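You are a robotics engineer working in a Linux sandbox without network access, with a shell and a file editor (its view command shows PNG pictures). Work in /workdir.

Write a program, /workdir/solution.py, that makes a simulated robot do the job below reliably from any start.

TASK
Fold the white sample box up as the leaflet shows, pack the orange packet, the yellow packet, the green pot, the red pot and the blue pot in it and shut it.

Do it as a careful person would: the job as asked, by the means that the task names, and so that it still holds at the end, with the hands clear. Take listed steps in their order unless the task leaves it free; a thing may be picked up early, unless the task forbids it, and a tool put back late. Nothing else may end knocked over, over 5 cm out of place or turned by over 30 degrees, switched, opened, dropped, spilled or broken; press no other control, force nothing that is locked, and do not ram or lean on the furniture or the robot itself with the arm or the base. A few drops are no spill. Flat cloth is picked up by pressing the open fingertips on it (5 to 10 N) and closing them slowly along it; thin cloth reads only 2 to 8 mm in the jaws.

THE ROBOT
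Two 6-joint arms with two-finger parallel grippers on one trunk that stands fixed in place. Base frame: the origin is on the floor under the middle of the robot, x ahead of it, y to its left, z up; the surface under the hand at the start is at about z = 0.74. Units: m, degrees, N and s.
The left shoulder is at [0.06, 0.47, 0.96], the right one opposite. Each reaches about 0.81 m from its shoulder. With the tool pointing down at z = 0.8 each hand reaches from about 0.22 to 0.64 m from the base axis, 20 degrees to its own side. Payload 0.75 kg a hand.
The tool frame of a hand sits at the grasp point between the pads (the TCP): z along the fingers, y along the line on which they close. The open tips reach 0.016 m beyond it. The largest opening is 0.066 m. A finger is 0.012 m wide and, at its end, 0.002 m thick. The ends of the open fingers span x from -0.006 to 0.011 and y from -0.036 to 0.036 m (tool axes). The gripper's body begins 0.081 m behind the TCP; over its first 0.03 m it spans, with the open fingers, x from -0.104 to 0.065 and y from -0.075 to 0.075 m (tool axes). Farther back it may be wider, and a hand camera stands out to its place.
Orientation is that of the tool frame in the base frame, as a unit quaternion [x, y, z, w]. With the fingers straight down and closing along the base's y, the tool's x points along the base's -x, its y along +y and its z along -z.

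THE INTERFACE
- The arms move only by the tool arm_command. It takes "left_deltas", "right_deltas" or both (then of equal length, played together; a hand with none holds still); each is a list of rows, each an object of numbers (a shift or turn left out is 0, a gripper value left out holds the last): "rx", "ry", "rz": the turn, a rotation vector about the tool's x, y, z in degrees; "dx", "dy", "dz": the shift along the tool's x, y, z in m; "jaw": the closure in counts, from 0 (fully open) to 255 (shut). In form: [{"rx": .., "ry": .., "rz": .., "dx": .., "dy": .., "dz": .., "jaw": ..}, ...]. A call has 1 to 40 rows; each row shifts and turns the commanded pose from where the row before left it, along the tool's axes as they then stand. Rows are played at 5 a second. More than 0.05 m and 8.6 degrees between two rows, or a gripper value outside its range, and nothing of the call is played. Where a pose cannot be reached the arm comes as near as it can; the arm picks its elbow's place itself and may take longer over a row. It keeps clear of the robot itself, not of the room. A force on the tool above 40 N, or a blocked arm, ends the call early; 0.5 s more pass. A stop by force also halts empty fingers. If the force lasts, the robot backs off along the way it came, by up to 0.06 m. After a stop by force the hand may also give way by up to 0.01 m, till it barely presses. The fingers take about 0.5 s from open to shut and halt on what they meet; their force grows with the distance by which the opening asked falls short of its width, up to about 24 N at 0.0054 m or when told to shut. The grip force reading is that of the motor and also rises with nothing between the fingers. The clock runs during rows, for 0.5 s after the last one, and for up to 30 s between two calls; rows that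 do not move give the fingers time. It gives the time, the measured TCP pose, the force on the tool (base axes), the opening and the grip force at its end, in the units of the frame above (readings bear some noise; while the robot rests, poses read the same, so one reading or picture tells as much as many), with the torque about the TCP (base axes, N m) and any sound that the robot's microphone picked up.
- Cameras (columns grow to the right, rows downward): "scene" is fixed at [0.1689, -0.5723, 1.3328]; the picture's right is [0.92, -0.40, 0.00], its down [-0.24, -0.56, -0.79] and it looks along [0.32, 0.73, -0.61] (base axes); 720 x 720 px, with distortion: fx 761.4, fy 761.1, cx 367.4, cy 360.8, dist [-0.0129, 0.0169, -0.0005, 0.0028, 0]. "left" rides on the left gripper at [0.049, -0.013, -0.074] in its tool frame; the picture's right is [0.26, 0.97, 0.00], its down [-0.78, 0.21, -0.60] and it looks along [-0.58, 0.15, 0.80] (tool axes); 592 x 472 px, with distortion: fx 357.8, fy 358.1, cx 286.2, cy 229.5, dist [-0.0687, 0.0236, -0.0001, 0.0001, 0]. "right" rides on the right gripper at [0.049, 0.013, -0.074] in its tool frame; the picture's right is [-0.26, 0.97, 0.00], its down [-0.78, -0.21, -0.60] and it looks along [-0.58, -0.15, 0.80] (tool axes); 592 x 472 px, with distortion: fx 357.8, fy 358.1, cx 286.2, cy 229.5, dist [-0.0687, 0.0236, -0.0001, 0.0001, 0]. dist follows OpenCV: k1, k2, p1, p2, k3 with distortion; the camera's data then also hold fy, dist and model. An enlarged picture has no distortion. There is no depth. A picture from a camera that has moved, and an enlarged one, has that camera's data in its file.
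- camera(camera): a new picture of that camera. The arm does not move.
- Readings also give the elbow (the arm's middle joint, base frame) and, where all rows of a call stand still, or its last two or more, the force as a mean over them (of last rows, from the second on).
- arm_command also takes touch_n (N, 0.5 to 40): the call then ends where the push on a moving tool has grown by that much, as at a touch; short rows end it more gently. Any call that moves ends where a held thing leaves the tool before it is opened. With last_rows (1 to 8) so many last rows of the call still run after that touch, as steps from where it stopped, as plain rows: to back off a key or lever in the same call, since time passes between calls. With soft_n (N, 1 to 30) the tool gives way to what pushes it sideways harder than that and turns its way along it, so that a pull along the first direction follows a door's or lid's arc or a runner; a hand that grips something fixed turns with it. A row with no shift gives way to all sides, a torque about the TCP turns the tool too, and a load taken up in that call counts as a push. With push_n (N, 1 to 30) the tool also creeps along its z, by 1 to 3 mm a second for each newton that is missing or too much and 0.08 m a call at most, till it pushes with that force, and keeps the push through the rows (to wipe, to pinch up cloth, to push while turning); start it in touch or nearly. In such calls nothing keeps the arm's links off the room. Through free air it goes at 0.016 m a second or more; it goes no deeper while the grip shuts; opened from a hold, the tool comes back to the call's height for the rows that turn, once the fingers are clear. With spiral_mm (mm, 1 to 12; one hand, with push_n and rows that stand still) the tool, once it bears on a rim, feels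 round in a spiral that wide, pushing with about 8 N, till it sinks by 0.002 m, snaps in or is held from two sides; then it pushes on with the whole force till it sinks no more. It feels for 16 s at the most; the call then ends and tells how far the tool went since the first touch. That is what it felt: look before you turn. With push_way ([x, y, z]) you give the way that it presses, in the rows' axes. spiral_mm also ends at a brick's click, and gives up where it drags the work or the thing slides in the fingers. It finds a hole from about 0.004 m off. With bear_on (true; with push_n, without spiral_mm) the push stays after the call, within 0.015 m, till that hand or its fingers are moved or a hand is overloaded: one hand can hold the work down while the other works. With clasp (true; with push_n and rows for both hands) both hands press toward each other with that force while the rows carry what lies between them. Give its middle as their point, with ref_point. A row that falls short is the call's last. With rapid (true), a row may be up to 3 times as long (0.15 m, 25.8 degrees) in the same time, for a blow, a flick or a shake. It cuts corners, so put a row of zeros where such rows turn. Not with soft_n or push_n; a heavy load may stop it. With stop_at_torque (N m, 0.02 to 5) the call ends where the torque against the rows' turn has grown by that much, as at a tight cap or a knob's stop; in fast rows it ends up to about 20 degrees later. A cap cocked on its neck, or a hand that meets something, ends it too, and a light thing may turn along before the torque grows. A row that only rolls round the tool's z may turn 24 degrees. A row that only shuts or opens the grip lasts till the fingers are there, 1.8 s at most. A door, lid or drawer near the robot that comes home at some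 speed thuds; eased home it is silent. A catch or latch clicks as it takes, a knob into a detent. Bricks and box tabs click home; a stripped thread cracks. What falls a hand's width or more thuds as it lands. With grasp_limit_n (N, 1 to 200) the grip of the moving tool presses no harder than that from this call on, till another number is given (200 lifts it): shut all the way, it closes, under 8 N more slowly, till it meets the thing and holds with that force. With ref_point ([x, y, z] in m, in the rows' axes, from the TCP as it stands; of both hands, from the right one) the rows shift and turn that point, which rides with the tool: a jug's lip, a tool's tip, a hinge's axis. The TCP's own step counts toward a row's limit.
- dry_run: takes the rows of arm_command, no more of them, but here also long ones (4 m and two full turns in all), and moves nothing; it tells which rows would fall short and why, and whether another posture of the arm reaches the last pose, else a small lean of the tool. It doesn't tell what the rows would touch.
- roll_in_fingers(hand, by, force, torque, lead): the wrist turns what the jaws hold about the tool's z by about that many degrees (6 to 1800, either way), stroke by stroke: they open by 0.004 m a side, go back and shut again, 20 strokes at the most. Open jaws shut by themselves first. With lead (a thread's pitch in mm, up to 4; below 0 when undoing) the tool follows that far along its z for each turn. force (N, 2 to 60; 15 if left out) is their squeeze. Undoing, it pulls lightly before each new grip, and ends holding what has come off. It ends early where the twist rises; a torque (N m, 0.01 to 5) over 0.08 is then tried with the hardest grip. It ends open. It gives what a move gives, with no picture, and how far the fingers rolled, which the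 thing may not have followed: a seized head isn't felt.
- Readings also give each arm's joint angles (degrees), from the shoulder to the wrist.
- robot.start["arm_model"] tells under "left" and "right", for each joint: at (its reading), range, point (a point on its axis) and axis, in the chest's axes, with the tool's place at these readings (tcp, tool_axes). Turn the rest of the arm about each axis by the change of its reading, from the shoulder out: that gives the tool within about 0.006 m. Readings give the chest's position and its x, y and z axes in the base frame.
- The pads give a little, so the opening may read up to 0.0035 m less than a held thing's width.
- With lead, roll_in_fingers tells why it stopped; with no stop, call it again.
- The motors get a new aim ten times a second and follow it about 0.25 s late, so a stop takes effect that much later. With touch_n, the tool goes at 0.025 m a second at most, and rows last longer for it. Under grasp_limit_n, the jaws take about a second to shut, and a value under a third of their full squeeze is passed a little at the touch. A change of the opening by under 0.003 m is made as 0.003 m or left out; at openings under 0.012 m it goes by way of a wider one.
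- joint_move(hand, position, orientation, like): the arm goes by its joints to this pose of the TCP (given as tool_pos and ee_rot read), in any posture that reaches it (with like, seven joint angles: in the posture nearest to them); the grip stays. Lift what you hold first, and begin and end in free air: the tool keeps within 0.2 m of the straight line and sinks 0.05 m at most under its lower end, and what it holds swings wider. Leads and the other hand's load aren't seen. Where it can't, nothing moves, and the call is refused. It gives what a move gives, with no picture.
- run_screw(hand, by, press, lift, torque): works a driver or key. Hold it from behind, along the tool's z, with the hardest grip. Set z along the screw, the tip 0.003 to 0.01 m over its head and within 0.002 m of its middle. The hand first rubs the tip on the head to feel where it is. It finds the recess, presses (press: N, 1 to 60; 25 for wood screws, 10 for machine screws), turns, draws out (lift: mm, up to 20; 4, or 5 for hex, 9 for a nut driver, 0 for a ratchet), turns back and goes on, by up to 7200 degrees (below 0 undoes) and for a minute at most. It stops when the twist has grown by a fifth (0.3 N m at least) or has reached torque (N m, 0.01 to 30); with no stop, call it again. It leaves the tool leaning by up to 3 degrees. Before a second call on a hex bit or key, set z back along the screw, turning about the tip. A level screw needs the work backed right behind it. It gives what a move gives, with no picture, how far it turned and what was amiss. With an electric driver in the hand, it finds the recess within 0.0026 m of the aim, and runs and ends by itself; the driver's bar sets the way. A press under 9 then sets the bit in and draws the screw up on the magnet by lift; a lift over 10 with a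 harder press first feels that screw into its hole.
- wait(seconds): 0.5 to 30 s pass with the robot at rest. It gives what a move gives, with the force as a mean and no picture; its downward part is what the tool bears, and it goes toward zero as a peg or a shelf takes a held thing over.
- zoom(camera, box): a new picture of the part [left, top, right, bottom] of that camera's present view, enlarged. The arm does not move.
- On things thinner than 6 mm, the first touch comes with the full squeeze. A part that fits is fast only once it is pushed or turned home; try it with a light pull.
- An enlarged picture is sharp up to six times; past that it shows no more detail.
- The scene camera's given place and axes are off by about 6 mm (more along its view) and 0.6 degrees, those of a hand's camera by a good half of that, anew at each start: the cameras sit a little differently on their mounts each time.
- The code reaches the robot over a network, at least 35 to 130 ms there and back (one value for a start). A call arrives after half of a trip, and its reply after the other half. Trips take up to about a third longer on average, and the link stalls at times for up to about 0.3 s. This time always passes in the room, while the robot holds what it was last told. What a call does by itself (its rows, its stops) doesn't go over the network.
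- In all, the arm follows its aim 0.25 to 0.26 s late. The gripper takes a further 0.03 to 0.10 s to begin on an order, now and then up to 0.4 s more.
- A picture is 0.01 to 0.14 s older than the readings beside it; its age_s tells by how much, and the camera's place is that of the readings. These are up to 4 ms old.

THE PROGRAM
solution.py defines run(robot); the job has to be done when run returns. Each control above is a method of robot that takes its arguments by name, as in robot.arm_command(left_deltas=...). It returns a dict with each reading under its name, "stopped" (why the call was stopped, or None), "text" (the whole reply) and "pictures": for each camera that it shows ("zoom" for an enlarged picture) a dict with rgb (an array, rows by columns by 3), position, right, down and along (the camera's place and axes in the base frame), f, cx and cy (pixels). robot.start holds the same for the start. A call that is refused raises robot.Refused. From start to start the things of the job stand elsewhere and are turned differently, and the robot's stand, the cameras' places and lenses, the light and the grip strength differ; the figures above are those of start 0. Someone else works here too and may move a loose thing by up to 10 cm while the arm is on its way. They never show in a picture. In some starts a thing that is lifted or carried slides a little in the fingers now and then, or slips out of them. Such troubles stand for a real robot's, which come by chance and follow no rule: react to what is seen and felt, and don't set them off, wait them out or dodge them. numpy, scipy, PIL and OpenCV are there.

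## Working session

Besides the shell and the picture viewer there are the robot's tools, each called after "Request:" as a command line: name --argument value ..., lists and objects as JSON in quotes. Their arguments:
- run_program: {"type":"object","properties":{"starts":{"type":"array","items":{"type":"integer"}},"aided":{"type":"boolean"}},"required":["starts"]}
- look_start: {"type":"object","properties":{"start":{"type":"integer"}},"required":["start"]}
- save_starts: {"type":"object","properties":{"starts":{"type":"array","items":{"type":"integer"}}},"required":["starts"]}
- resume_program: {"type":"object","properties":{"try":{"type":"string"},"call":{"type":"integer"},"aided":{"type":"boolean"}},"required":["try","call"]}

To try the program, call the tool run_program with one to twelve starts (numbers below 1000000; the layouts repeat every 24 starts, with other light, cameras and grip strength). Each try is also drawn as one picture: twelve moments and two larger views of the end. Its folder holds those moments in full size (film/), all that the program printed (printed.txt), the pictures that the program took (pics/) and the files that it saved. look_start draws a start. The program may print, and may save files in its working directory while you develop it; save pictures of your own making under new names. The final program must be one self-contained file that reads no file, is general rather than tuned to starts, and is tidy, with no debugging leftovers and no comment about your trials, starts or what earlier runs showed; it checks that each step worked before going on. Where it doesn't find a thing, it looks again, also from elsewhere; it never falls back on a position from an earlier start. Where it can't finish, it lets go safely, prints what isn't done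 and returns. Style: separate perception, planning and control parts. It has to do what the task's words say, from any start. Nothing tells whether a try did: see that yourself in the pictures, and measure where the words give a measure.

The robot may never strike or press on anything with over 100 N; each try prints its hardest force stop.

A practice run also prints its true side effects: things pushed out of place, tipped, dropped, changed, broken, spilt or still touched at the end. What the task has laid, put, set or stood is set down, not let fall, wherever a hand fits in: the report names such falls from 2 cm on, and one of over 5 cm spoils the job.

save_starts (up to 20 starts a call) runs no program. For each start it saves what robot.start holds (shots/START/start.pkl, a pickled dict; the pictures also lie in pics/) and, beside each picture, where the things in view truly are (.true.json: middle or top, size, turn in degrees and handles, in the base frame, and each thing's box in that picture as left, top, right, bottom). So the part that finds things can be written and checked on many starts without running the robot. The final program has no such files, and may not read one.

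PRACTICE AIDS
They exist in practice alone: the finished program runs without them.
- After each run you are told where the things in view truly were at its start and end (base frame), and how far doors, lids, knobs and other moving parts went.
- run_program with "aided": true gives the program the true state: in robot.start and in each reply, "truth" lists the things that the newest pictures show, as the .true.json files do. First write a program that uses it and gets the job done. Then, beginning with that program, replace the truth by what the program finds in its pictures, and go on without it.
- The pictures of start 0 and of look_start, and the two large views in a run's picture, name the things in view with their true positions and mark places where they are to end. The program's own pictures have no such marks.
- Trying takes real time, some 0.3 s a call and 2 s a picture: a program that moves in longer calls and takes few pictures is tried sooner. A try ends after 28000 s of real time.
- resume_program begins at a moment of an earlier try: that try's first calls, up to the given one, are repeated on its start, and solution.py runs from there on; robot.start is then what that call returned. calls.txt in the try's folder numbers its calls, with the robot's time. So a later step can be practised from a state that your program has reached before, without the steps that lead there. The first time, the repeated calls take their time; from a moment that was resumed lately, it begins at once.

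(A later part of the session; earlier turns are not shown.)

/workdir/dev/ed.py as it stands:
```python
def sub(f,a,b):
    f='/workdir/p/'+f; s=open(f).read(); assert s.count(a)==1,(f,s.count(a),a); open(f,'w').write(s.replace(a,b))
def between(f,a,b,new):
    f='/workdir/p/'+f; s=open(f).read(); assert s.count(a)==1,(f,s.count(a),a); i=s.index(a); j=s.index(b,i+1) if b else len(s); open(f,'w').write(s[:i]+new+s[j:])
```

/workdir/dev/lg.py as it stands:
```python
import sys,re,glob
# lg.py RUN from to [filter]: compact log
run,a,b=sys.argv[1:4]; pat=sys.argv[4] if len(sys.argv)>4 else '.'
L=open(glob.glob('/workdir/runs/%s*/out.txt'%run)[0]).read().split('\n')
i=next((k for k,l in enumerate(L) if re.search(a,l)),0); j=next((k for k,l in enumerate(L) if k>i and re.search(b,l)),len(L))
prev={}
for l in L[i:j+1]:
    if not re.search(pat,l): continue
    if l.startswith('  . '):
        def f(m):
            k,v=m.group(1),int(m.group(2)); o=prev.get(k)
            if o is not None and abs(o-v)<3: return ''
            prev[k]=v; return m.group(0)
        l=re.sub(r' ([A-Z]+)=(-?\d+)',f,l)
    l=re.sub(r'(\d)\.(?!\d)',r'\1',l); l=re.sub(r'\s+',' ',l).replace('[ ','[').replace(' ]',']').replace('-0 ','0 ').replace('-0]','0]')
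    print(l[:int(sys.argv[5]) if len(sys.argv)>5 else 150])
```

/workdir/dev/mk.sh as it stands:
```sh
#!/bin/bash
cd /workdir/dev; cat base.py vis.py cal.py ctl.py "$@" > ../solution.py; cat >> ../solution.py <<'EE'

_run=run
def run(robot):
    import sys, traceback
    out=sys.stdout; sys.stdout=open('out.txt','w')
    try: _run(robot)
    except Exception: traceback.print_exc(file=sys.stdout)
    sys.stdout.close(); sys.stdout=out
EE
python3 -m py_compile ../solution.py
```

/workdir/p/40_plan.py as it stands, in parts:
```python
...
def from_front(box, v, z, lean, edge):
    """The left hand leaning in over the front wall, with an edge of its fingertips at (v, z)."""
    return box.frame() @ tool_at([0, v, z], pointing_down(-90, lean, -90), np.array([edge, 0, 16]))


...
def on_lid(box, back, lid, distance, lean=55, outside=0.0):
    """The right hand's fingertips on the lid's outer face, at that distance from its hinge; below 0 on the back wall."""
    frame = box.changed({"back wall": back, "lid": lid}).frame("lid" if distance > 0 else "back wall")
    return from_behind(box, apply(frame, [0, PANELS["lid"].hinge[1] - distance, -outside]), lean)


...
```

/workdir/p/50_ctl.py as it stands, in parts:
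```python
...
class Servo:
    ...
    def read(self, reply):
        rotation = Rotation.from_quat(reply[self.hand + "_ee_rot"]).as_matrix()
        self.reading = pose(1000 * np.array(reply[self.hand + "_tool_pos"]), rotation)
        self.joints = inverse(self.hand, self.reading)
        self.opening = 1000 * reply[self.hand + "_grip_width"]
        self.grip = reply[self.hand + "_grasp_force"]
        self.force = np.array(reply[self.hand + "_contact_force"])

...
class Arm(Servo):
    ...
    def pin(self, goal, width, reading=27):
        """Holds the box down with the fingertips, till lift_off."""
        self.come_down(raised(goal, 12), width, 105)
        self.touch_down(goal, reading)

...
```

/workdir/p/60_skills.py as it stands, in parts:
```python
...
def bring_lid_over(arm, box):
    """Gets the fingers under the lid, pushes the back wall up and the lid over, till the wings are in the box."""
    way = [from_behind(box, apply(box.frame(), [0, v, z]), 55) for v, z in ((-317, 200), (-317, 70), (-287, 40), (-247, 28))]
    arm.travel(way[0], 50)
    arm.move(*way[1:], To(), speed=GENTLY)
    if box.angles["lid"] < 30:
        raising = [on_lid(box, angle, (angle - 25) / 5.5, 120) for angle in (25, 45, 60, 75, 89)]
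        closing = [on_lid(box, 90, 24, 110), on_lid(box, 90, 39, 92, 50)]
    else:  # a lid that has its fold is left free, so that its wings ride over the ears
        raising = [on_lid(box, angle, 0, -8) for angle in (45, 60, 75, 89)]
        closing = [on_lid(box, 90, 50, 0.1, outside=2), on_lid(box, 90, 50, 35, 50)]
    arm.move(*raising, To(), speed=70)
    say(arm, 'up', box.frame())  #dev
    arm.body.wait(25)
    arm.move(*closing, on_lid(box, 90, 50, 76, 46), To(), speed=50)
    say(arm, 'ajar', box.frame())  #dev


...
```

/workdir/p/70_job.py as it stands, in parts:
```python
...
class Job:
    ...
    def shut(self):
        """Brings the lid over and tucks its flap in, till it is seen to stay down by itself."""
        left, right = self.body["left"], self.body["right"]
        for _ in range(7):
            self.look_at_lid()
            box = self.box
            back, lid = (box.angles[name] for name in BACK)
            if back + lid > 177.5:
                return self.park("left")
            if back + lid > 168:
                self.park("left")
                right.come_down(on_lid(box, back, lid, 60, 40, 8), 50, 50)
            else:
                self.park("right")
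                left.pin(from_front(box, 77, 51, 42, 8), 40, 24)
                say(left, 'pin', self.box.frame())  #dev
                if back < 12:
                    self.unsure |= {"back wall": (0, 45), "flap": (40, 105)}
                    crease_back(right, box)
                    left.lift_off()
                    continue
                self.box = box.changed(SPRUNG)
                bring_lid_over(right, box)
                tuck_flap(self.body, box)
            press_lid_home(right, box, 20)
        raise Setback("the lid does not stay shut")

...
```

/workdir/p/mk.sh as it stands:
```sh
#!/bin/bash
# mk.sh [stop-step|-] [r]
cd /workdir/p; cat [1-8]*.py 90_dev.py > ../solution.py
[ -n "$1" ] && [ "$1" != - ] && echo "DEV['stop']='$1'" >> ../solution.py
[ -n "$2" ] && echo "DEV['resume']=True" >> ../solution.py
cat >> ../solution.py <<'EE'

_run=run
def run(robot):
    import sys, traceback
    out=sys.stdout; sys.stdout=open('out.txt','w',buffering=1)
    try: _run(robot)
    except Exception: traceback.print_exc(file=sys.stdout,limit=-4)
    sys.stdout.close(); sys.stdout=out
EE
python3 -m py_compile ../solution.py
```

```bash
cd /workdir; python3 dev/lg.py 081_start8 'resume' 'DONE shut' . 150 | sed 's/ tip//; s/^ \. //' | grep -v -E "TEXT|^(65|73|81|push) l" | head -50
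```

```text
resume /workdir/runs/078_start8/m909pack.pkl 0.7
LOOK 001 l m913 218 0.84 [348 90 1] err [-0.3 1.7 0.1] 
pin l [-0.9 74.6 53.8] miss [1 0 1] F [3 -2 23] w39.9 g0 WT=90 FW=89 IW=89 SN=90 SF=90 FL=85 LID=56 ENB=87 WN=91 @349,88,2,0
up r [6.4 -90.1 36.1] miss [-6 3 1] F [-2 -5 1] w50.2 g0 BW=87 EFB=89 WF=89 @349,88,2,0
SETBACK 925 stopped in row 12 (left hand): the force on the tool passed its limit at 46 N (the readings are from after the stop); the commanded pose i
LOOK 002 l m933 206 0.80 [362 109 2] err [-1.2 1.5 0.1] 
pin l [-1.7 74.8 53.7] miss [2 -1 1] F [1 -2 27] w39.6 g0 @364,106,2,2
up r [7.2 -89.5 38.3] miss [-7 3 -1] F [-2 -6 2] w50.2 g0 @364,107,2,2
SETBACK 945 stopped in row 11 (left hand): the force on the tool passed its limit at 45 N (the readings are from after the stop); the commanded pose i
LOOK 003 l m953 246 0.80 [380 125 5] err [-0.8 0.6 0] 
pin l [-0.2 73.8 53.8] miss [0 0 1] F [4 -3 26] w39.6 g0 @382,123,2,4
up r [6.7 -90.6 36] miss [-7 4 1] F [-4 -6 2] w49.8 g0 @382,123,2,5
ajar r [2.6 -29.3 95.5] miss [-3 2 0] F [-5 -6 1] w49.8 g0 LID=61 BW=81 @382,126,2,5
65 r [1.2 -30 73.8] miss [-1 0 0] F [-2 -3 2] w49.8 g0 @382,126,1,5
push r [1 -29.8 73.4] miss [-1 0 0] F [-1 -3 3] w49.8 g0 @382,126,1,5
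73 r [0.5 -27.9 65.1] miss [-1 -1 0] F [1 0 2] w49.8 g0 @382,123,1,5
81 r [-1.9 -22.7 56.7] miss [2 -4 0] F [1 0 2] w49.8 g0 @381,121,1,5
home r [-2.7 -24.4 51.6] miss [3 -1 -4] F [3 2 24] w49.8 g0 LID=95 BW=88 FL=85 @381,120,1,5
off r [-1.3 -25.7 111.7] miss [1 0 6] F [0 -1 -2] w49.8 g0 @381,119,1,4
LOOK 008 l m992 175 0.75 [379 121 5] err [-1.3 -0.1 0] *BW=88(88) ?LID=90(94)
LOOK 009 l m992 457 0.84 [380 121 5] err [-0.4 0.2 0] *BW=87(88) *LID=94(94)
== DONE shut call 997 t 2123 real 341
```

```bash
cd /workdir; python3 - <<'E'
exec(open('/workdir/dev/ed.py').read())
sub('60_skills.py',"closing = [on_lid(box, 90, 50, 0.1, outside=2), on_lid(box, 90, 50, 35, 50)]","closing = [on_lid(box, 76, 0, -2), on_lid(box, 76, 55, 16, outside=5), on_lid(box, 76, 55, 76, 46, 3)]")
sub('70_job.py',"left.pin(from_front(box, 77, 51, 42, 8), 40, 24)","left.pin(from_front(box, 77, 51, 42, 8), 40, 24 if lid < 30 else 16)")
E
cd p; ./mk.sh
```

```text
(no output)
```

Request:
run_program --starts '[1,2,3,5,7,9,10,12]' --aided true

```text
start 1: the program ran to its end; ended at 1669 s after 810 calls; force stops 2, the hardest at 40 N; side effects: sample box roll is still touched; picture: runs/082_start1/film.png
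truly, at the start (base frame, m): white sample box middle [0.351, 0.004, 0.741], turned -170.0 degrees; orange packet middle [0.559, -0.049, 0.75], turned 97.0 degrees; white sample box inside top [0.351, 0.002, 0.743], turned -170.0 degrees; yellow packet middle [0.572, -0.19, 0.75], turned -63.0 degrees; green pot middle [0.451, 0.287, 0.75], turned -157.0 degrees; red pot middle [0.535, 0.217, 0.75], turned -123.0 degrees; blue pot middle [0.546, 0.091, 0.75], turned -89.0 degrees; white sample box inner wall middle [0.323, 0.161, 0.741], turned to 0.0 degrees (shut 90.0, open 0.0); white sample box left front ear middle [0.456, 0.131, 0.741], turned to -0.0 degrees (shut 90.0, open 0.0); white sample box wall top middle [0.328, 0.135, 0.741], turned to 0.0 degrees (shut 90.0, open 0.0); white sample box front wall middle [0.332, 0.108, 0.741], turned to -0.0 degrees (shut 90.0, open 0.0); white sample box right back ear middle [0.246, -0.122, 0.741], turned to 0.0 degrees (shut 90.0, open 0.0); white sample box left side middle [0.475, 0.025, 0.741], turned to 0.0 degrees (shut 90.0, open 0.0); white sample box back wall middle [0.369, -0.101, 0.741], turned to 0.0 degrees (shut 90.0, open 0.0); white sample box right side middle [0.227, -0.018, 0.741], turned to 0.0 degrees (shut 90.0, open 0.0); white sample box right lid wing middle [0.274, -0.223, 0.741], turned to 0.0 degrees (shut 90.0, open 0.0)
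truly, at the end (base frame, m): white sample box middle [0.342, 0.03, 0.742], turned -179.0 degrees; orange packet middle [0.375, -0.004, 0.755], turned 1.0 degrees; white sample box inside top [0.343, 0.028, 0.744], turned -179.0 degrees; yellow packet middle [0.308, -0.006, 0.755], turned 1.0 degrees; green pot middle [0.342, 0.052, 0.754], turned -170.0 degrees; red pot middle [0.284, 0.051, 0.754], turned -89.0 degrees; blue pot middle [0.4, 0.049, 0.754], turned -50.0 degrees; white sample box wall top middle [0.341, 0.109, 0.789], turned to 92.5 degrees (shut 90.0, open 0.0); white sample box front wall middle [0.341, 0.112, 0.766], turned to 89.4 degrees (shut 90.0, open 0.0); white sample box inner wall middle [0.341, 0.105, 0.766], turned to 86.6 degrees (shut 90.0, open 0.0); white sample box right front ear middle [0.269, 0.107, 0.766], turned to 89.6 degrees (shut 90.0, open 0.0); white sample box left front ear middle [0.414, 0.11, 0.766], turned to 89.6 degrees (shut 90.0, open 0.0); white sample box lid flap middle [0.347, -0.261, 0.76], turned to 66.6 degrees (shut 90.0, open 0.0); white sample box right lid wing middle [0.25, -0.181, 0.761], turned to 92.7 degrees (shut 90.0, open 0.0); white sample box right side middle [0.241, 0.029, 0.766], turned to 89.5 degrees (shut 90.0, open 0.0); white sample box left side middle [0.444, 0.032, 0.766], turned to 89.5 degrees (shut 90.0, open 0.0)
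truly, parts that move: white sample box inner wall turns from 90 (shut) to 0 (open) degrees: 0 at the start, -1.2 to 108.2 on the way, 86.6 at the end; white sample box left front ear turns from 90 (shut) to 0 (open) degrees: -0 at the start, -22.8 to 122.2 on the way, 89.6 at the end; white sample box wall top turns from 90 (shut) to 0 (open) degrees: 0 at the start, -0.1 to 101.4 on the way, 92.5 at the end; white sample box front wall turns from 90 (shut) to 0 (open) degrees: -0 at the start, -0.1 to 90.6 on the way, 89.4 at the end; white sample box right back ear turns from 90 (shut) to 0 (open) degrees: 0 at the start, -9.3 to 149.9 on the way, 89.3 at the end; white sample box left side turns from 90 (shut) to 0 (open) degrees: 0 at the start, 0 to 144.9 on the way, 89.5 at the end; white sample box back wall turns from 90 (shut) to 0 (open) degrees: 0 at the start, -1.3 to 0.6 on the way, 0 at the end; white sample box right side turns from 90 (shut) to 0 (open) degrees: 0 at the start, 0 to 139 on the way, 89.5 at the end

start 2: the program ran to its end; ended at 1771 s after 868 calls; force stops 1, the hardest at 66 N; side effects: none; picture: runs/082_start2/film.png
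truly, at the start (base frame, m): white sample box middle [0.305, -0.082, 0.741], turned 160.0 degrees; orange packet middle [0.512, -0.099, 0.75], turned -108.0 degrees; white sample box inside top [0.304, -0.083, 0.743], turned 160.0 degrees; yellow packet middle [0.551, -0.215, 0.75], turned -93.0 degrees; green pot middle [0.468, 0.169, 0.75], turned -109.0 degrees; red pot middle [0.519, 0.085, 0.75], turned -78.0 degrees; blue pot middle [0.529, 0.011, 0.75], turned -77.0 degrees; white sample box inner wall middle [0.359, 0.069, 0.741], turned to 0.0 degrees (shut 90.0, open 0.0); white sample box wall top middle [0.35, 0.043, 0.741], turned to -0.0 degrees (shut 90.0, open 0.0); white sample box front wall middle [0.34, 0.018, 0.741], turned to -0.0 degrees (shut 90.0, open 0.0); white sample box right front ear middle [0.223, 0.062, 0.741], turned to -0.0 degrees (shut 90.0, open 0.0); white sample box left front ear middle [0.459, -0.023, 0.741], turned to -0.0 degrees (shut 90.0, open 0.0); white sample box right side middle [0.186, -0.039, 0.741], turned to 0.0 degrees (shut 90.0, open 0.0); white sample box left back ear middle [0.387, -0.223, 0.741], turned to 0.0 degrees (shut 90.0, open 0.0); white sample box left side middle [0.423, -0.124, 0.741], turned to 0.0 degrees (shut 90.0, open 0.0); white sample box back wall middle [0.269, -0.181, 0.741], turned to -0.0 degrees (shut 90.0, open 0.0)
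truly, at the end (base frame, m): white sample box middle [0.341, 0.026, 0.741], turned -178.0 degrees; white sample box inside top [0.341, 0.024, 0.743], turned -178.0 degrees; upright grey clip middle [0.375, -0.46, 0.753], turned -90.0 degrees; small red t-shirt middle [0.426, 0.455, 0.742], its own corners (two of the hem, then the upper outer ends) [[0.194, 0.289, 0.742], [0.194, 0.622, 0.742], [0.541, 0.708, 0.743], [0.541, 0.203, 0.743]], the middle of its top edge [0.629, 0.455, 0.742], 100% lying open; upright grey clip middle [0.375, -0.496, 0.753], turned -90.0 degrees; upright grey clip middle [0.375, -0.532, 0.753], turned -90.0 degrees; upright grey clip middle [0.375, -0.568, 0.753], turned -90.0 degrees; long sample strip middle [0.575, -0.46, 0.768], turned -90.0 degrees; short sample strip middle [0.562, -0.496, 0.762], turned -90.0 degrees; white sample box wall top middle [0.339, 0.104, 0.789], turned to 94.8 degrees (shut 90.0, open 0.0); medium sample strip middle [0.567, -0.532, 0.765], turned -90.0 degrees; white sample box front wall middle [0.338, 0.107, 0.766], turned to 89.4 degrees (shut 90.0, open 0.0); white sample box inner wall middle [0.339, 0.1, 0.765], turned to 84.3 degrees (shut 90.0, open 0.0); white sample box lid flap middle [0.339, 0.096, 0.763], turned to 84.7 degrees (shut 90.0, open 0.0); white sample box back wall middle [0.343, -0.057, 0.766], turned to 87.5 degrees (shut 90.0, open 0.0); white sample box right back ear middle [0.268, -0.055, 0.766], turned to 89.4 degrees (shut 90.0, open 0.0)
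truly, parts that move: white sample box inner wall turns from 90 (shut) to 0 (open) degrees: 0 at the start, -1.2 to 107.7 on the way, 84.3 at the end; white sample box wall top turns from 90 (shut) to 0 (open) degrees: -0 at the start, -0 to 101.2 on the way, 94.8 at the end; white sample box front wall turns from 90 (shut) to 0 (open) degrees: -0 at the start, -0.1 to 90.8 on the way, 89.4 at the end; white sample box right front ear turns from 90 (shut) to 0 (open) degrees: -0 at the start, -6.1 to 122.9 on the way, 89.6 at the end; white sample box left front ear turns from 90 (shut) to 0 (open) degrees: -0 at the start, -4.5 to 123.2 on the way, 89.6 at the end; white sample box right side turns from 90 (shut) to 0 (open) degrees: 0 at the start, 0 to 137.5 on the way, 89.8 at the end; white sample box left back ear turns from 90 (shut) to 0 (open) degrees: 0 at the start, -4.4 to 151.3 on the way, 89.4 at the end; white sample box left side turns from 90 (shut) to 0 (open) degrees: 0 at the start, 0 to 136.7 on the way, 89.8 at the end

start 3: the program ran to its end; ended at 2103 s after 1076 calls; force stops 1, the hardest at 54 N; side effects: sample box roll is still touched; picture: runs/082_start3/film.png
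truly, at the start (base frame, m): white sample box middle [0.381, 0.176, 0.741], turned 167.0 degrees; orange packet middle [0.547, 0.045, 0.75], turned -111.0 degrees; white sample box inside top [0.38, 0.175, 0.743], turned 167.0 degrees; yellow packet middle [0.585, -0.096, 0.75], turned 26.0 degrees; green pot middle [0.602, 0.308, 0.75], turned -104.0 degrees; red pot middle [0.6, 0.208, 0.75], turned -102.0 degrees; blue pot middle [0.6, 0.133, 0.75], turned -92.0 degrees; white sample box inner wall middle [0.418, 0.332, 0.741], turned to -0.0 degrees (shut 90.0, open 0.0); white sample box wall top middle [0.411, 0.306, 0.741], turned to -0.0 degrees (shut 90.0, open 0.0); white sample box front wall middle [0.405, 0.279, 0.741], turned to -0.0 degrees (shut 90.0, open 0.0); white sample box left front ear middle [0.528, 0.252, 0.741], turned to -0.0 degrees (shut 90.0, open 0.0); ink pad middle [0.31, -0.898, 0.828], turned 180.0 degrees; white sample box right front ear middle [0.283, 0.31, 0.741], turned to -0.0 degrees (shut 90.0, open 0.0); upright grey clip middle [0.425, -0.418, 0.753], turned -90.0 degrees; white sample box left side middle [0.503, 0.147, 0.741], turned to 0.0 degrees (shut 90.0, open 0.0); upright grey clip middle [0.425, -0.382, 0.753], turned -90.0 degrees
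truly, at the end (base frame, m): white sample box middle [0.33, 0.11, 0.742], turned -176.0 degrees; orange packet middle [0.301, 0.074, 0.755], turned -176.0 degrees; white sample box inside top [0.33, 0.108, 0.744], turned -176.0 degrees; yellow packet middle [0.368, 0.084, 0.755], turned 94.0 degrees; green pot middle [0.275, 0.129, 0.754], turned -76.0 degrees; red pot middle [0.332, 0.131, 0.754], turned -66.0 degrees; blue pot middle [0.384, 0.136, 0.754], turned -53.0 degrees; white sample box wall top middle [0.325, 0.189, 0.789], turned to 92.3 degrees (shut 90.0, open 0.0); white sample box front wall middle [0.325, 0.192, 0.766], turned to 89.4 degrees (shut 90.0, open 0.0); white sample box inner wall middle [0.325, 0.184, 0.766], turned to 86.9 degrees (shut 90.0, open 0.0); white sample box lid flap middle [0.35, -0.179, 0.76], turned to 70.3 degrees (shut 90.0, open 0.0); white sample box right lid wing middle [0.25, -0.106, 0.76], turned to 97.2 degrees (shut 90.0, open 0.0); white sample box lid middle [0.345, -0.096, 0.742], turned to -0.1 degrees (shut 90.0, open 0.0); white sample box left side middle [0.432, 0.117, 0.766], turned to 89.4 degrees (shut 90.0, open 0.0); white sample box right side middle [0.229, 0.103, 0.766], turned to 89.4 degrees (shut 90.0, open 0.0); white sample box left lid wing middle [0.44, -0.093, 0.761], turned to 93.3 degrees (shut 90.0, open 0.0)
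truly, parts that move: white sample box inner wall turns from 90 (shut) to 0 (open) degrees: -0 at the start, -1.2 to 109.1 on the way, 86.9 at the end; white sample box wall top turns from 90 (shut) to 0 (open) degrees: -0 at the start, -0 to 103.2 on the way, 92.3 at the end; white sample box front wall turns from 90 (shut) to 0 (open) degrees: -0 at the start, -0.1 to 90.8 on the way, 89.4 at the end; white sample box left front ear turns from 90 (shut) to 0 (open) degrees: -0 at the start, -4.6 to 121.5 on the way, 89.6 at the end; white sample box right front ear turns from 90 (shut) to 0 (open) degrees: -0 at the start, -8.1 to 119.3 on the way, 89.6 at the end; white sample box left side turns from 90 (shut) to 0 (open) degrees: 0 at the start, 0 to 136.7 on the way, 89.4 at the end; white sample box right side turns from 90 (shut) to 0 (open) degrees: 0 at the start, 0 to 138.4 on the way, 89.4 at the end; white sample box back wall turns from 90 (shut) to 0 (open) degrees: -0 at the start, -0.7 to 1.7 on the way, 0 at the end

start 5: the program ran to its end; ended at 1812 s after 897 calls; force stops 0; side effects: none; picture: runs/082_start5/film.png
truly, at the start (base frame, m): white sample box middle [0.321, 0.01, 0.741], turned 155.0 degrees; orange packet middle [0.525, -0.128, 0.75], turned 58.0 degrees; white sample box inside top [0.32, 0.008, 0.743], turned 155.0 degrees; yellow packet middle [0.464, -0.211, 0.75], turned 68.0 degrees; green pot middle [0.551, 0.138, 0.75], turned -82.0 degrees; red pot middle [0.55, 0.058, 0.75], turned -102.0 degrees; blue pot middle [0.536, -0.02, 0.75], turned -85.0 degrees; white sample box left back ear middle [0.39, -0.139, 0.741], turned to 0.0 degrees (shut 90.0, open 0.0); white sample box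 left lid wing middle [0.337, -0.229, 0.741], turned to 0.0 degrees (shut 90.0, open 0.0); white sample box front wall middle [0.366, 0.106, 0.741], turned to -0.0 degrees (shut 90.0, open 0.0); white sample box wall top middle [0.378, 0.13, 0.741], turned to -0.0 degrees (shut 90.0, open 0.0); white sample box inner wall middle [0.389, 0.155, 0.741], turned to -0.0 degrees (shut 90.0, open 0.0); white sample box back wall middle [0.276, -0.086, 0.741], turned to -0.0 degrees (shut 90.0, open 0.0); white sample box left side middle [0.435, -0.043, 0.741], turned to 0.0 degrees (shut 90.0, open 0.0); white sample box right front ear middle [0.253, 0.16, 0.741], turned to -0.0 degrees (shut 90.0, open 0.0); white sample box lid middle [0.234, -0.177, 0.741], turned to -0.0 degrees (shut 90.0, open 0.0)
truly, at the end (base frame, m): white sample box middle [0.345, 0.016, 0.741], turned -178.0 degrees; orange packet middle [0.379, -0.017, 0.753], turned 2.0 degrees; white sample box inside top [0.346, 0.014, 0.743], turned -178.0 degrees; yellow packet middle [0.314, -0.016, 0.753], turned 92.0 degrees; green pot middle [0.288, 0.035, 0.753], turned -47.0 degrees; red pot middle [0.401, 0.039, 0.753], turned -62.0 degrees; blue pot middle [0.345, 0.043, 0.753], turned -87.0 degrees; white sample box lid flap middle [0.356, -0.241, 0.851], turned to 59.2 degrees (shut 90.0, open 0.0); white sample box right lid wing middle [0.257, -0.175, 0.808], turned to 92.7 degrees (shut 90.0, open 0.0); white sample box lid middle [0.354, -0.178, 0.79], turned to 23.5 degrees (shut 90.0, open 0.0); white sample box left lid wing middle [0.45, -0.166, 0.808], turned to 90.0 degrees (shut 90.0, open 0.0); white sample box right back ear middle [0.274, -0.065, 0.766], turned to 91.3 degrees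 (shut 90.0, open 0.0); white sample box back wall middle [0.35, -0.09, 0.745], turned to 9.1 degrees (shut 90.0, open 0.0); white sample box left back ear middle [0.424, -0.06, 0.766], turned to 89.1 degrees (shut 90.0, open 0.0); white sample box right side middle [0.244, 0.011, 0.766], turned to 89.3 degrees (shut 90.0, open 0.0); white sample box left side middle [0.447, 0.02, 0.766], turned to 89.3 degrees (shut 90.0, open 0.0)
truly, parts that move: white sample box left back ear turns from 90 (shut) to 0 (open) degrees: 0 at the start, -8.1 to 149.5 on the way, 89.1 at the end; white sample box left lid wing turns from 90 (shut) to 0 (open) degrees: 0 at the start, 0 to 153.3 on the way, 90 at the end; white sample box front wall turns from 90 (shut) to 0 (open) degrees: -0 at the start, -0.1 to 90.5 on the way, 89.4 at the end; white sample box wall top turns from 90 (shut) to 0 (open) degrees: -0 at the start, -0 to 102.1 on the way, 91.4 at the end; white sample box inner wall turns from 90 (shut) to 0 (open) degrees: -0 at the start, -1.1 to 109.8 on the way, 87.8 at the end; white sample box back wall turns from 90 (shut) to 0 (open) degrees: -0 at the start, -0.5 to 9.1 on the way, 9.1 at the end; white sample box left side turns from 90 (shut) to 0 (open) degrees: 0 at the start, 0 to 138.4 on the way, 89.3 at the end; white sample box right front ear turns from 90 (shut) to 0 (open) degrees: -0 at the start, -4 to 122.5 on the way, 89.6 at the end

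start 7: the program ran to its end; ended at 1787 s after 906 calls; force stops 0; side effects: sample box roll is still touched; picture: runs/082_start7/film.png
truly, at the start (base frame, m): white sample box middle [0.349, 0.161, 0.741], turned 178.0 degrees; orange packet middle [0.563, -0.105, 0.75], turned -18.0 degrees; white sample box inside top [0.349, 0.16, 0.743], turned 178.0 degrees; yellow packet middle [0.575, -0.016, 0.75], turned 60.0 degrees; green pot middle [0.504, 0.389, 0.75], turned -77.0 degrees; red pot middle [0.583, 0.248, 0.75], turned -136.0 degrees; blue pot middle [0.597, 0.118, 0.75], turned 72.0 degrees; white sample box front wall middle [0.352, 0.267, 0.741], turned to -0.0 degrees (shut 90.0, open 0.0); white sample box wall top middle [0.353, 0.294, 0.741], turned to -0.0 degrees (shut 90.0, open 0.0); white sample box inner wall middle [0.354, 0.321, 0.741], turned to 0.0 degrees (shut 90.0, open 0.0); ink pad middle [0.31, -0.848, 0.828], turned 180.0 degrees; white sample box right front ear middle [0.227, 0.272, 0.741], turned to -0.0 degrees (shut 90.0, open 0.0); white sample box left front ear middle [0.478, 0.265, 0.741], turned to -0.0 degrees (shut 90.0, open 0.0); white sample box right side middle [0.224, 0.165, 0.741], turned to 0.0 degrees (shut 90.0, open 0.0); white sample box left side middle [0.475, 0.158, 0.741], turned to 0.0 degrees (shut 90.0, open 0.0); rubber stamp middle [0.19, -0.818, 0.859], turned -175.0 degrees
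truly, at the end (base frame, m): white sample box middle [0.333, 0.094, 0.742], turned -177.0 degrees; orange packet middle [0.304, 0.057, 0.754], turned 2.0 degrees; white sample box inside top [0.333, 0.092, 0.743], turned -177.0 degrees; yellow packet middle [0.367, 0.055, 0.754], turned -177.0 degrees; green pot middle [0.276, 0.114, 0.754], turned -62.0 degrees; red pot middle [0.339, 0.11, 0.754], turned -159.0 degrees; blue pot middle [0.391, 0.117, 0.754], turned 113.0 degrees; white sample box wall top middle [0.33, 0.172, 0.789], turned to 93.6 degrees (shut 90.0, open 0.0); white sample box front wall middle [0.33, 0.176, 0.766], turned to 89.4 degrees (shut 90.0, open 0.0); white sample box inner wall middle [0.33, 0.168, 0.766], turned to 85.5 degrees (shut 90.0, open 0.0); white sample box lid flap middle [0.346, -0.195, 0.76], turned to 69.3 degrees (shut 90.0, open 0.0); white sample box right lid wing middle [0.247, -0.12, 0.76], turned to 93.9 degrees (shut 90.0, open 0.0); white sample box lid middle [0.342, -0.112, 0.742], turned to 0.0 degrees (shut 90.0, open 0.0); white sample box left side middle [0.435, 0.098, 0.766], turned to 89.8 degrees (shut 90.0, open 0.0); white sample box right side middle [0.232, 0.089, 0.766], turned to 89.7 degrees (shut 90.0, open 0.0); upright grey clip middle [0.425, -0.26, 0.753], turned -90.0 degrees
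truly, parts that move: white sample box front wall turns from 90 (shut) to 0 (open) degrees: -0 at the start, -0.1 to 90.5 on the way, 89.4 at the end; white sample box wall top turns from 90 (shut) to 0 (open) degrees: -0 at the start, -0 to 102.7 on the way, 93.6 at the end; white sample box inner wall turns from 90 (shut) to 0 (open) degrees: 0 at the start, -1.1 to 109.1 on the way, 85.5 at the end; white sample box right front ear turns from 90 (shut) to 0 (open) degrees: -0 at the start, -13.2 to 122.2 on the way, 89.6 at the end; white sample box left front ear turns from 90 (shut) to 0 (open) degrees: -0 at the start, -18.7 to 125.3 on the way, 89.6 at the end; white sample box right side turns from 90 (shut) to 0 (open) degrees: 0 at the start, 0 to 140.8 on the way, 89.7 at the end; white sample box left side turns from 90 (shut) to 0 (open) degrees: 0 at the start, 0 to 144.5 on the way, 89.8 at the end; white sample box lid flap turns from 90 (shut) to 0 (open) degrees: 0 at the start, 0 to 119.1 on the way, 69.3 at the end

start 9: the program ran to its end; ended at 2376 s after 1166 calls; force stops 2, the hardest at 45 N; side effects: none; picture: runs/082_start9/film.png
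truly, at the start (base frame, m): white sample box middle [0.338, 0.098, 0.741], turned -172.0 degrees; orange packet middle [0.532, 0.027, 0.75], turned -92.0 degrees; white sample box inside top [0.338, 0.096, 0.743], turned -172.0 degrees; yellow packet middle [0.55, -0.078, 0.75], turned -79.0 degrees; green pot middle [0.51, 0.299, 0.75], turned -76.0 degrees; red pot middle [0.546, 0.198, 0.75], turned -94.0 degrees; blue pot middle [0.537, 0.122, 0.75], turned -85.0 degrees; white sample box left front ear middle [0.448, 0.221, 0.741], turned to -0.0 degrees (shut 90.0, open 0.0); white sample box inner wall middle [0.316, 0.256, 0.741], turned to 0.0 degrees (shut 90.0, open 0.0); white sample box wall top middle [0.32, 0.23, 0.741], turned to -0.0 degrees (shut 90.0, open 0.0); white sample box front wall middle [0.324, 0.203, 0.741], turned to -0.0 degrees (shut 90.0, open 0.0); white sample box left side middle [0.462, 0.114, 0.741], turned to 0.0 degrees (shut 90.0, open 0.0); white sample box right back ear middle [0.227, -0.023, 0.741], turned to 0.0 degrees (shut 90.0, open 0.0); white sample box back wall middle [0.352, -0.007, 0.741], turned to -0.0 degrees (shut 90.0, open 0.0); white sample box right front ear middle [0.199, 0.188, 0.741], turned to -0.0 degrees (shut 90.0, open 0.0); white sample box right lid wing middle [0.251, -0.125, 0.741], turned to 0.0 degrees (shut 90.0, open 0.0)
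truly, at the end (base frame, m): white sample box middle [0.362, 0.112, 0.741], turned -178.0 degrees; orange packet middle [0.398, 0.075, 0.753], turned 2.0 degrees; white sample box inside top [0.362, 0.111, 0.743], turned -178.0 degrees; yellow packet middle [0.331, 0.077, 0.753], turned 2.0 degrees; green pot middle [0.362, 0.133, 0.753], turned -94.0 degrees; red pot middle [0.302, 0.131, 0.753], turned -70.0 degrees; blue pot middle [0.417, 0.135, 0.753], turned -49.0 degrees; white sample box lid flap middle [0.365, 0.052, 0.942], turned to 26.3 degrees (shut 90.0, open 0.0); white sample box wall top middle [0.359, 0.191, 0.79], turned to 89.4 degrees (shut 90.0, open 0.0); white sample box left lid wing middle [0.461, 0.042, 0.852], turned to 92.2 degrees (shut 90.0, open 0.0); white sample box left front ear middle [0.432, 0.194, 0.766], turned to 89.6 degrees (shut 90.0, open 0.0); white sample box inner wall middle [0.359, 0.187, 0.766], turned to 89.7 degrees (shut 90.0, open 0.0); white sample box front wall middle [0.359, 0.194, 0.766], turned to 89.4 degrees (shut 90.0, open 0.0); white sample box lid middle [0.366, 0.02, 0.853], turned to 53.0 degrees (shut 90.0, open 0.0); white sample box left side middle [0.464, 0.116, 0.766], turned to 89.2 degrees (shut 90.0, open 0.0); white sample box right lid wing middle [0.269, 0.035, 0.852], turned to 92.8 degrees (shut 90.0, open 0.0)
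truly, parts that move: white sample box left front ear turns from 90 (shut) to 0 (open) degrees: -0 at the start, -10.6 to 123.6 on the way, 89.6 at the end; white sample box inner wall turns from 90 (shut) to 0 (open) degrees: 0 at the start, -1.2 to 109.2 on the way, 89.7 at the end; white sample box wall top turns from 90 (shut) to 0 (open) degrees: -0 at the start, -0 to 103.3 on the way, 89.4 at the end; white sample box front wall turns from 90 (shut) to 0 (open) degrees: -0 at the start, -0.1 to 90.8 on the way, 89.4 at the end; white sample box left side turns from 90 (shut) to 0 (open) degrees: 0 at the start, 0 to 139.6 on the way, 89.2 at the end; white sample box right back ear turns from 90 (shut) to 0 (open) degrees: 0 at the start, -7.1 to 146.3 on the way, 93.2 at the end; white sample box back wall turns from 90 (shut) to 0 (open) degrees: -0 at the start, -0.4 to 90.7 on the way, 69.8 at the end; white sample box right front ear turns from 90 (shut) to 0 (open) degrees: -0 at the start, -7.1 to 122.9 on the way, 89.6 at the end

start 10: the program ran to its end; ended at 3609 s after 1811 calls; force stops 1, the hardest at 59 N; side effects: sample box lid is still touched; sample box right dust is still touched; picture: runs/082_start10/film.png
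truly, at the start (base frame, m): white sample box middle [0.394, 0.107, 0.741], turned 160.0 degrees; orange packet middle [0.543, -0.191, 0.75], turned 83.0 degrees; white sample box inside top [0.393, 0.105, 0.743], turned 160.0 degrees; yellow packet middle [0.581, -0.095, 0.75], turned -11.0 degrees; green pot middle [0.6, 0.24, 0.75], turned -82.0 degrees; red pot middle [0.6, 0.158, 0.75], turned -102.0 degrees; blue pot middle [0.586, 0.058, 0.75], turned -102.0 degrees; white sample box front wall middle [0.43, 0.207, 0.741], turned to -0.0 degrees (shut 90.0, open 0.0); white sample box wall top middle [0.439, 0.232, 0.741], turned to -0.0 degrees (shut 90.0, open 0.0); white sample box inner wall middle [0.448, 0.258, 0.741], turned to -0.0 degrees (shut 90.0, open 0.0); white sample box right front ear middle [0.312, 0.251, 0.741], turned to -0.0 degrees (shut 90.0, open 0.0); white sample box left front ear middle [0.548, 0.166, 0.741], turned to -0.0 degrees (shut 90.0, open 0.0); white sample box right side middle [0.276, 0.15, 0.741], turned to 0.0 degrees (shut 90.0, open 0.0); white sample box left side middle [0.512, 0.064, 0.741], turned to 0.0 degrees (shut 90.0, open 0.0); white sample box back wall middle [0.358, 0.008, 0.741], turned to -0.0 degrees (shut 90.0, open 0.0); white sample box right back ear middle [0.24, 0.051, 0.741], turned to 0.0 degrees (shut 90.0, open 0.0)
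truly, at the end (base frame, m): white sample box middle [0.379, 0.088, 0.742], turned -180.0 degrees; orange packet middle [0.558, -0.186, 0.75], turned 85.0 degrees; white sample box inside top [0.379, 0.086, 0.743], turned -180.0 degrees; yellow packet middle [0.581, -0.095, 0.75], turned -11.0 degrees; green pot middle [0.6, 0.24, 0.75], turned -82.0 degrees; red pot middle [0.6, 0.158, 0.75], turned -102.0 degrees; blue pot middle [0.586, 0.058, 0.75], turned -102.0 degrees; white sample box right lid wing middle [0.263, -0.122, 0.742], turned to 0.5 degrees (shut 90.0, open 0.0); white sample box lid middle [0.379, -0.119, 0.741], turned to 0.1 degrees (shut 90.0, open 0.0); white sample box lid flap middle [0.379, -0.215, 0.742], turned to 0.2 degrees (shut 90.0, open 0.0); white sample box right back ear middle [0.304, 0.008, 0.766], turned to 86.8 degrees (shut 90.0, open 0.0); white sample box back wall middle [0.379, -0.018, 0.742], turned to -0.1 degrees (shut 90.0, open 0.0); white sample box right side middle [0.277, 0.088, 0.766], turned to 88.8 degrees (shut 90.0, open 0.0); white sample box left lid wing middle [0.494, -0.122, 0.742], turned to 0.1 degrees (shut 90.0, open 0.0); white sample box left back ear middle [0.454, 0.008, 0.766], turned to 86.2 degrees (shut 90.0, open 0.0); upright grey clip middle [0.425, -0.36, 0.753], turned -90.0 degrees
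truly, parts that move: white sample box front wall turns from 90 (shut) to 0 (open) degrees: -0 at the start, -0.1 to 90.8 on the way, 89.5 at the end; white sample box wall top turns from 90 (shut) to 0 (open) degrees: -0 at the start, -0 to 101 on the way, 81.4 at the end; white sample box inner wall turns from 90 (shut) to 0 (open) degrees: -0 at the start, -1.3 to 109.6 on the way, 97.6 at the end; white sample box right front ear turns from 90 (shut) to 0 (open) degrees: -0 at the start, -2.7 to 123.3 on the way, 89.6 at the end; white sample box left front ear turns from 90 (shut) to 0 (open) degrees: -0 at the start, -4.9 to 125.5 on the way, 89.6 at the end; white sample box right side turns from 90 (shut) to 0 (open) degrees: 0 at the start, 0 to 135.8 on the way, 88.8 at the end; white sample box left side turns from 90 (shut) to 0 (open) degrees: 0 at the start, 0 to 137 on the way, 88.8 at the end; white sample box back wall turns from 90 (shut) to 0 (open) degrees: -0 at the start, -1.2 to 0.3 on the way, -0.1 at the end

start 12: the program ran to its end; ended at 2621 s after 1305 calls; force stops 1, the hardest at 44 N; side effects: none; picture: runs/082_start12/film.png
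truly, at the start (base frame, m): white sample box middle [0.334, 0.107, 0.741], turned 154.0 degrees; orange packet middle [0.483, -0.12, 0.75], turned -59.0 degrees; white sample box inside top [0.334, 0.106, 0.743], turned 154.0 degrees; yellow packet middle [0.469, -0.234, 0.75], turned 146.0 degrees; green pot middle [0.55, 0.19, 0.75], turned -82.0 degrees; red pot middle [0.55, 0.108, 0.75], turned -102.0 degrees; blue pot middle [0.529, 0.018, 0.75], turned -96.0 degrees; white sample box left lid wing middle [0.345, -0.131, 0.741], turned to 0.0 degrees (shut 90.0, open 0.0); white sample box left back ear middle [0.4, -0.042, 0.741], turned to 0.0 degrees (shut 90.0, open 0.0); white sample box lid middle [0.243, -0.077, 0.741], turned to 0.0 degrees (shut 90.0, open 0.0); white sample box back wall middle [0.287, 0.013, 0.741], turned to -0.0 degrees (shut 90.0, open 0.0); white sample box left side middle [0.447, 0.052, 0.741], turned to 0.0 degrees (shut 90.0, open 0.0); white sample box lid flap middle [0.2, -0.164, 0.741], turned to 0.0 degrees (shut 90.0, open 0.0); white sample box front wall middle [0.381, 0.202, 0.741], turned to -0.0 degrees (shut 90.0, open 0.0); white sample box right side middle [0.222, 0.163, 0.741], turned to 0.0 degrees (shut 90.0, open 0.0); white sample box wall top middle [0.393, 0.227, 0.741], turned to -0.0 degrees (shut 90.0, open 0.0)
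truly, at the end (base frame, m): white sample box middle [0.31, 0.065, 0.741], turned 175.0 degrees; orange packet middle [0.344, 0.039, 0.753], turned -94.0 degrees; white sample box inside top [0.31, 0.063, 0.743], turned 175.0 degrees; yellow packet middle [0.275, 0.037, 0.753], turned -94.0 degrees; green pot middle [0.257, 0.092, 0.753], turned -59.0 degrees; red pot middle [0.316, 0.089, 0.753], turned -62.0 degrees; blue pot middle [0.353, 0.218, 0.75], turned -93.0 degrees; white sample box wall top middle [0.316, 0.143, 0.79], turned to 81.9 degrees (shut 90.0, open 0.0); white sample box inner wall middle [0.316, 0.139, 0.767], turned to 97.2 degrees (shut 90.0, open 0.0); white sample box front wall middle [0.316, 0.146, 0.766], turned to 89.4 degrees (shut 90.0, open 0.0); white sample box left side middle [0.411, 0.057, 0.766], turned to 88.8 degrees (shut 90.0, open 0.0); white sample box right side middle [0.208, 0.073, 0.766], turned to 88.8 degrees (shut 90.0, open 0.0); white sample box left back ear middle [0.378, -0.021, 0.766], turned to 85.7 degrees (shut 90.0, open 0.0); white sample box right back ear middle [0.229, -0.008, 0.766], turned to 88.5 degrees (shut 90.0, open 0.0); white sample box back wall middle [0.301, -0.041, 0.742], turned to 0.0 degrees (shut 90.0, open 0.0); white sample box lid middle [0.293, -0.141, 0.742], turned to -0.0 degrees (shut 90.0, open 0.0)
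truly, parts that move: white sample box left lid wing turns from 90 (shut) to 0 (open) degrees: 0 at the start, 0 to 156 on the way, 91.5 at the end; white sample box left back ear turns from 90 (shut) to 0 (open) degrees: 0 at the start, -5.4 to 145.9 on the way, 85.7 at the end; white sample box lid turns from 90 (shut) to 0 (open) degrees: 0 at the start, -0.1 to 0.2 on the way, -0 at the end; white sample box back wall turns from 90 (shut) to 0 (open) degrees: -0 at the start, -1.3 to 1.8 on the way, 0 at the end; white sample box left side turns from 90 (shut) to 0 (open) degrees: 0 at the start, 0 to 136.5 on the way, 88.8 at the end; white sample box lid flap turns from 90 (shut) to 0 (open) degrees: 0 at the start, 0 to 116.4 on the way, 68.4 at the end; white sample box front wall turns from 90 (shut) to 0 (open) degrees: -0 at the start, -0.1 to 90.8 on the way, 89.4 at the end; white sample box right side turns from 90 (shut) to 0 (open) degrees: 0 at the start, 0 to 138.3 on the way, 88.8 at the end
```

```bash
cd /workdir; cat > dev/sm.sh <<'E'
#!/bin/bash
for d in /workdir/runs/$1_start*; do echo -n "${d##*start}: "; grep -E "DONE|SETBACK|Stopped|folded|Error" $d/out.txt | grep -v raise | sed -E 's/== DONE ([a-z_]*) call ([0-9]*).*/\2/; s/stopped in row [0-9]* //; s/the force on the tool passed its limit at//; s/\(the readings.*//; s/; the commanded.*//; s/SETBACK/!/' | cut -c1-90 | tr '\n' ';'; echo; done
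E
chmod +x dev/sm.sh; dev/sm.sh 082
```

```text
1: 36;! 103 (left hand):  40 N ;129;154;210;280;328;! 429 (left hand):  40 N ;434;591;605;738;! 754 a pose was out of reach;! 773 a pose was out of reach;! 794 the fingers missed the card;! 810 a pose was out of reach;RuntimeError: enough;
10: 36;120;153;247;328;386;519;! 757 the near wing does not stay up;! 991 the near wing does not stay up;! 1235 the near wing does not stay up;! 1481 the near wing does not stay up;! 1718 the near wing does not stay up;! 1811 (right hand):  59 N ;RuntimeError: enough;
12: 36;130;200;293;384;440;! 555 (left hand):  44 N ;608;! 854 the near wing does not stay up;1049;1066;! 1287 an item is out of reach;! 1293 an item is out of reach;! 1299 an item is out of reach;! 1305 an item is out of reach;RuntimeError: enough;
2: 36;109;190;244;306;355;469;636;655;775;! 791 (right hand):  66 N ;868;The box is folded, packed and shut.;
3: 36;109;134;184;268;332;! 460 (left hand):  54 N ;533;859;878;976;! 993 a pose was out of reach;! 1011 a pose was out of reach;! 1032 a pose was out of reach;! 1052 a pose was out of reach;! 1076 a pose was out of reach;RuntimeError: enough;
5: 36;112;188;246;318;358;452;626;642;772;! 789 the fingers missed the card;! 810 the fingers missed the card;! 830 the fingers missed the card;! 847 the fingers missed the card;! 867 the fingers missed the card;! 897 a pose was out of reach;RuntimeError: enough;
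7: 36;140;150;201;290;348;461;631;649;797;! 814 a pose was out of reach;! 831 the fingers missed the card;! 849 the fingers missed the card;! 867 the fingers missed the card;! 888 the fingers missed the card;! 906 the fingers missed the card;RuntimeError: enough;
9: 36;121;224;280;356;418;! 569 (left hand):  45 N ;640;903;916;1041;! 1058 the fingers missed the card;! 1126 (right hand):  44 N ;! 1140 the box is not clearly seen;! 1153 the box is not clearly seen;! 1166 the box is not clearly seen;RuntimeError: enough;
```

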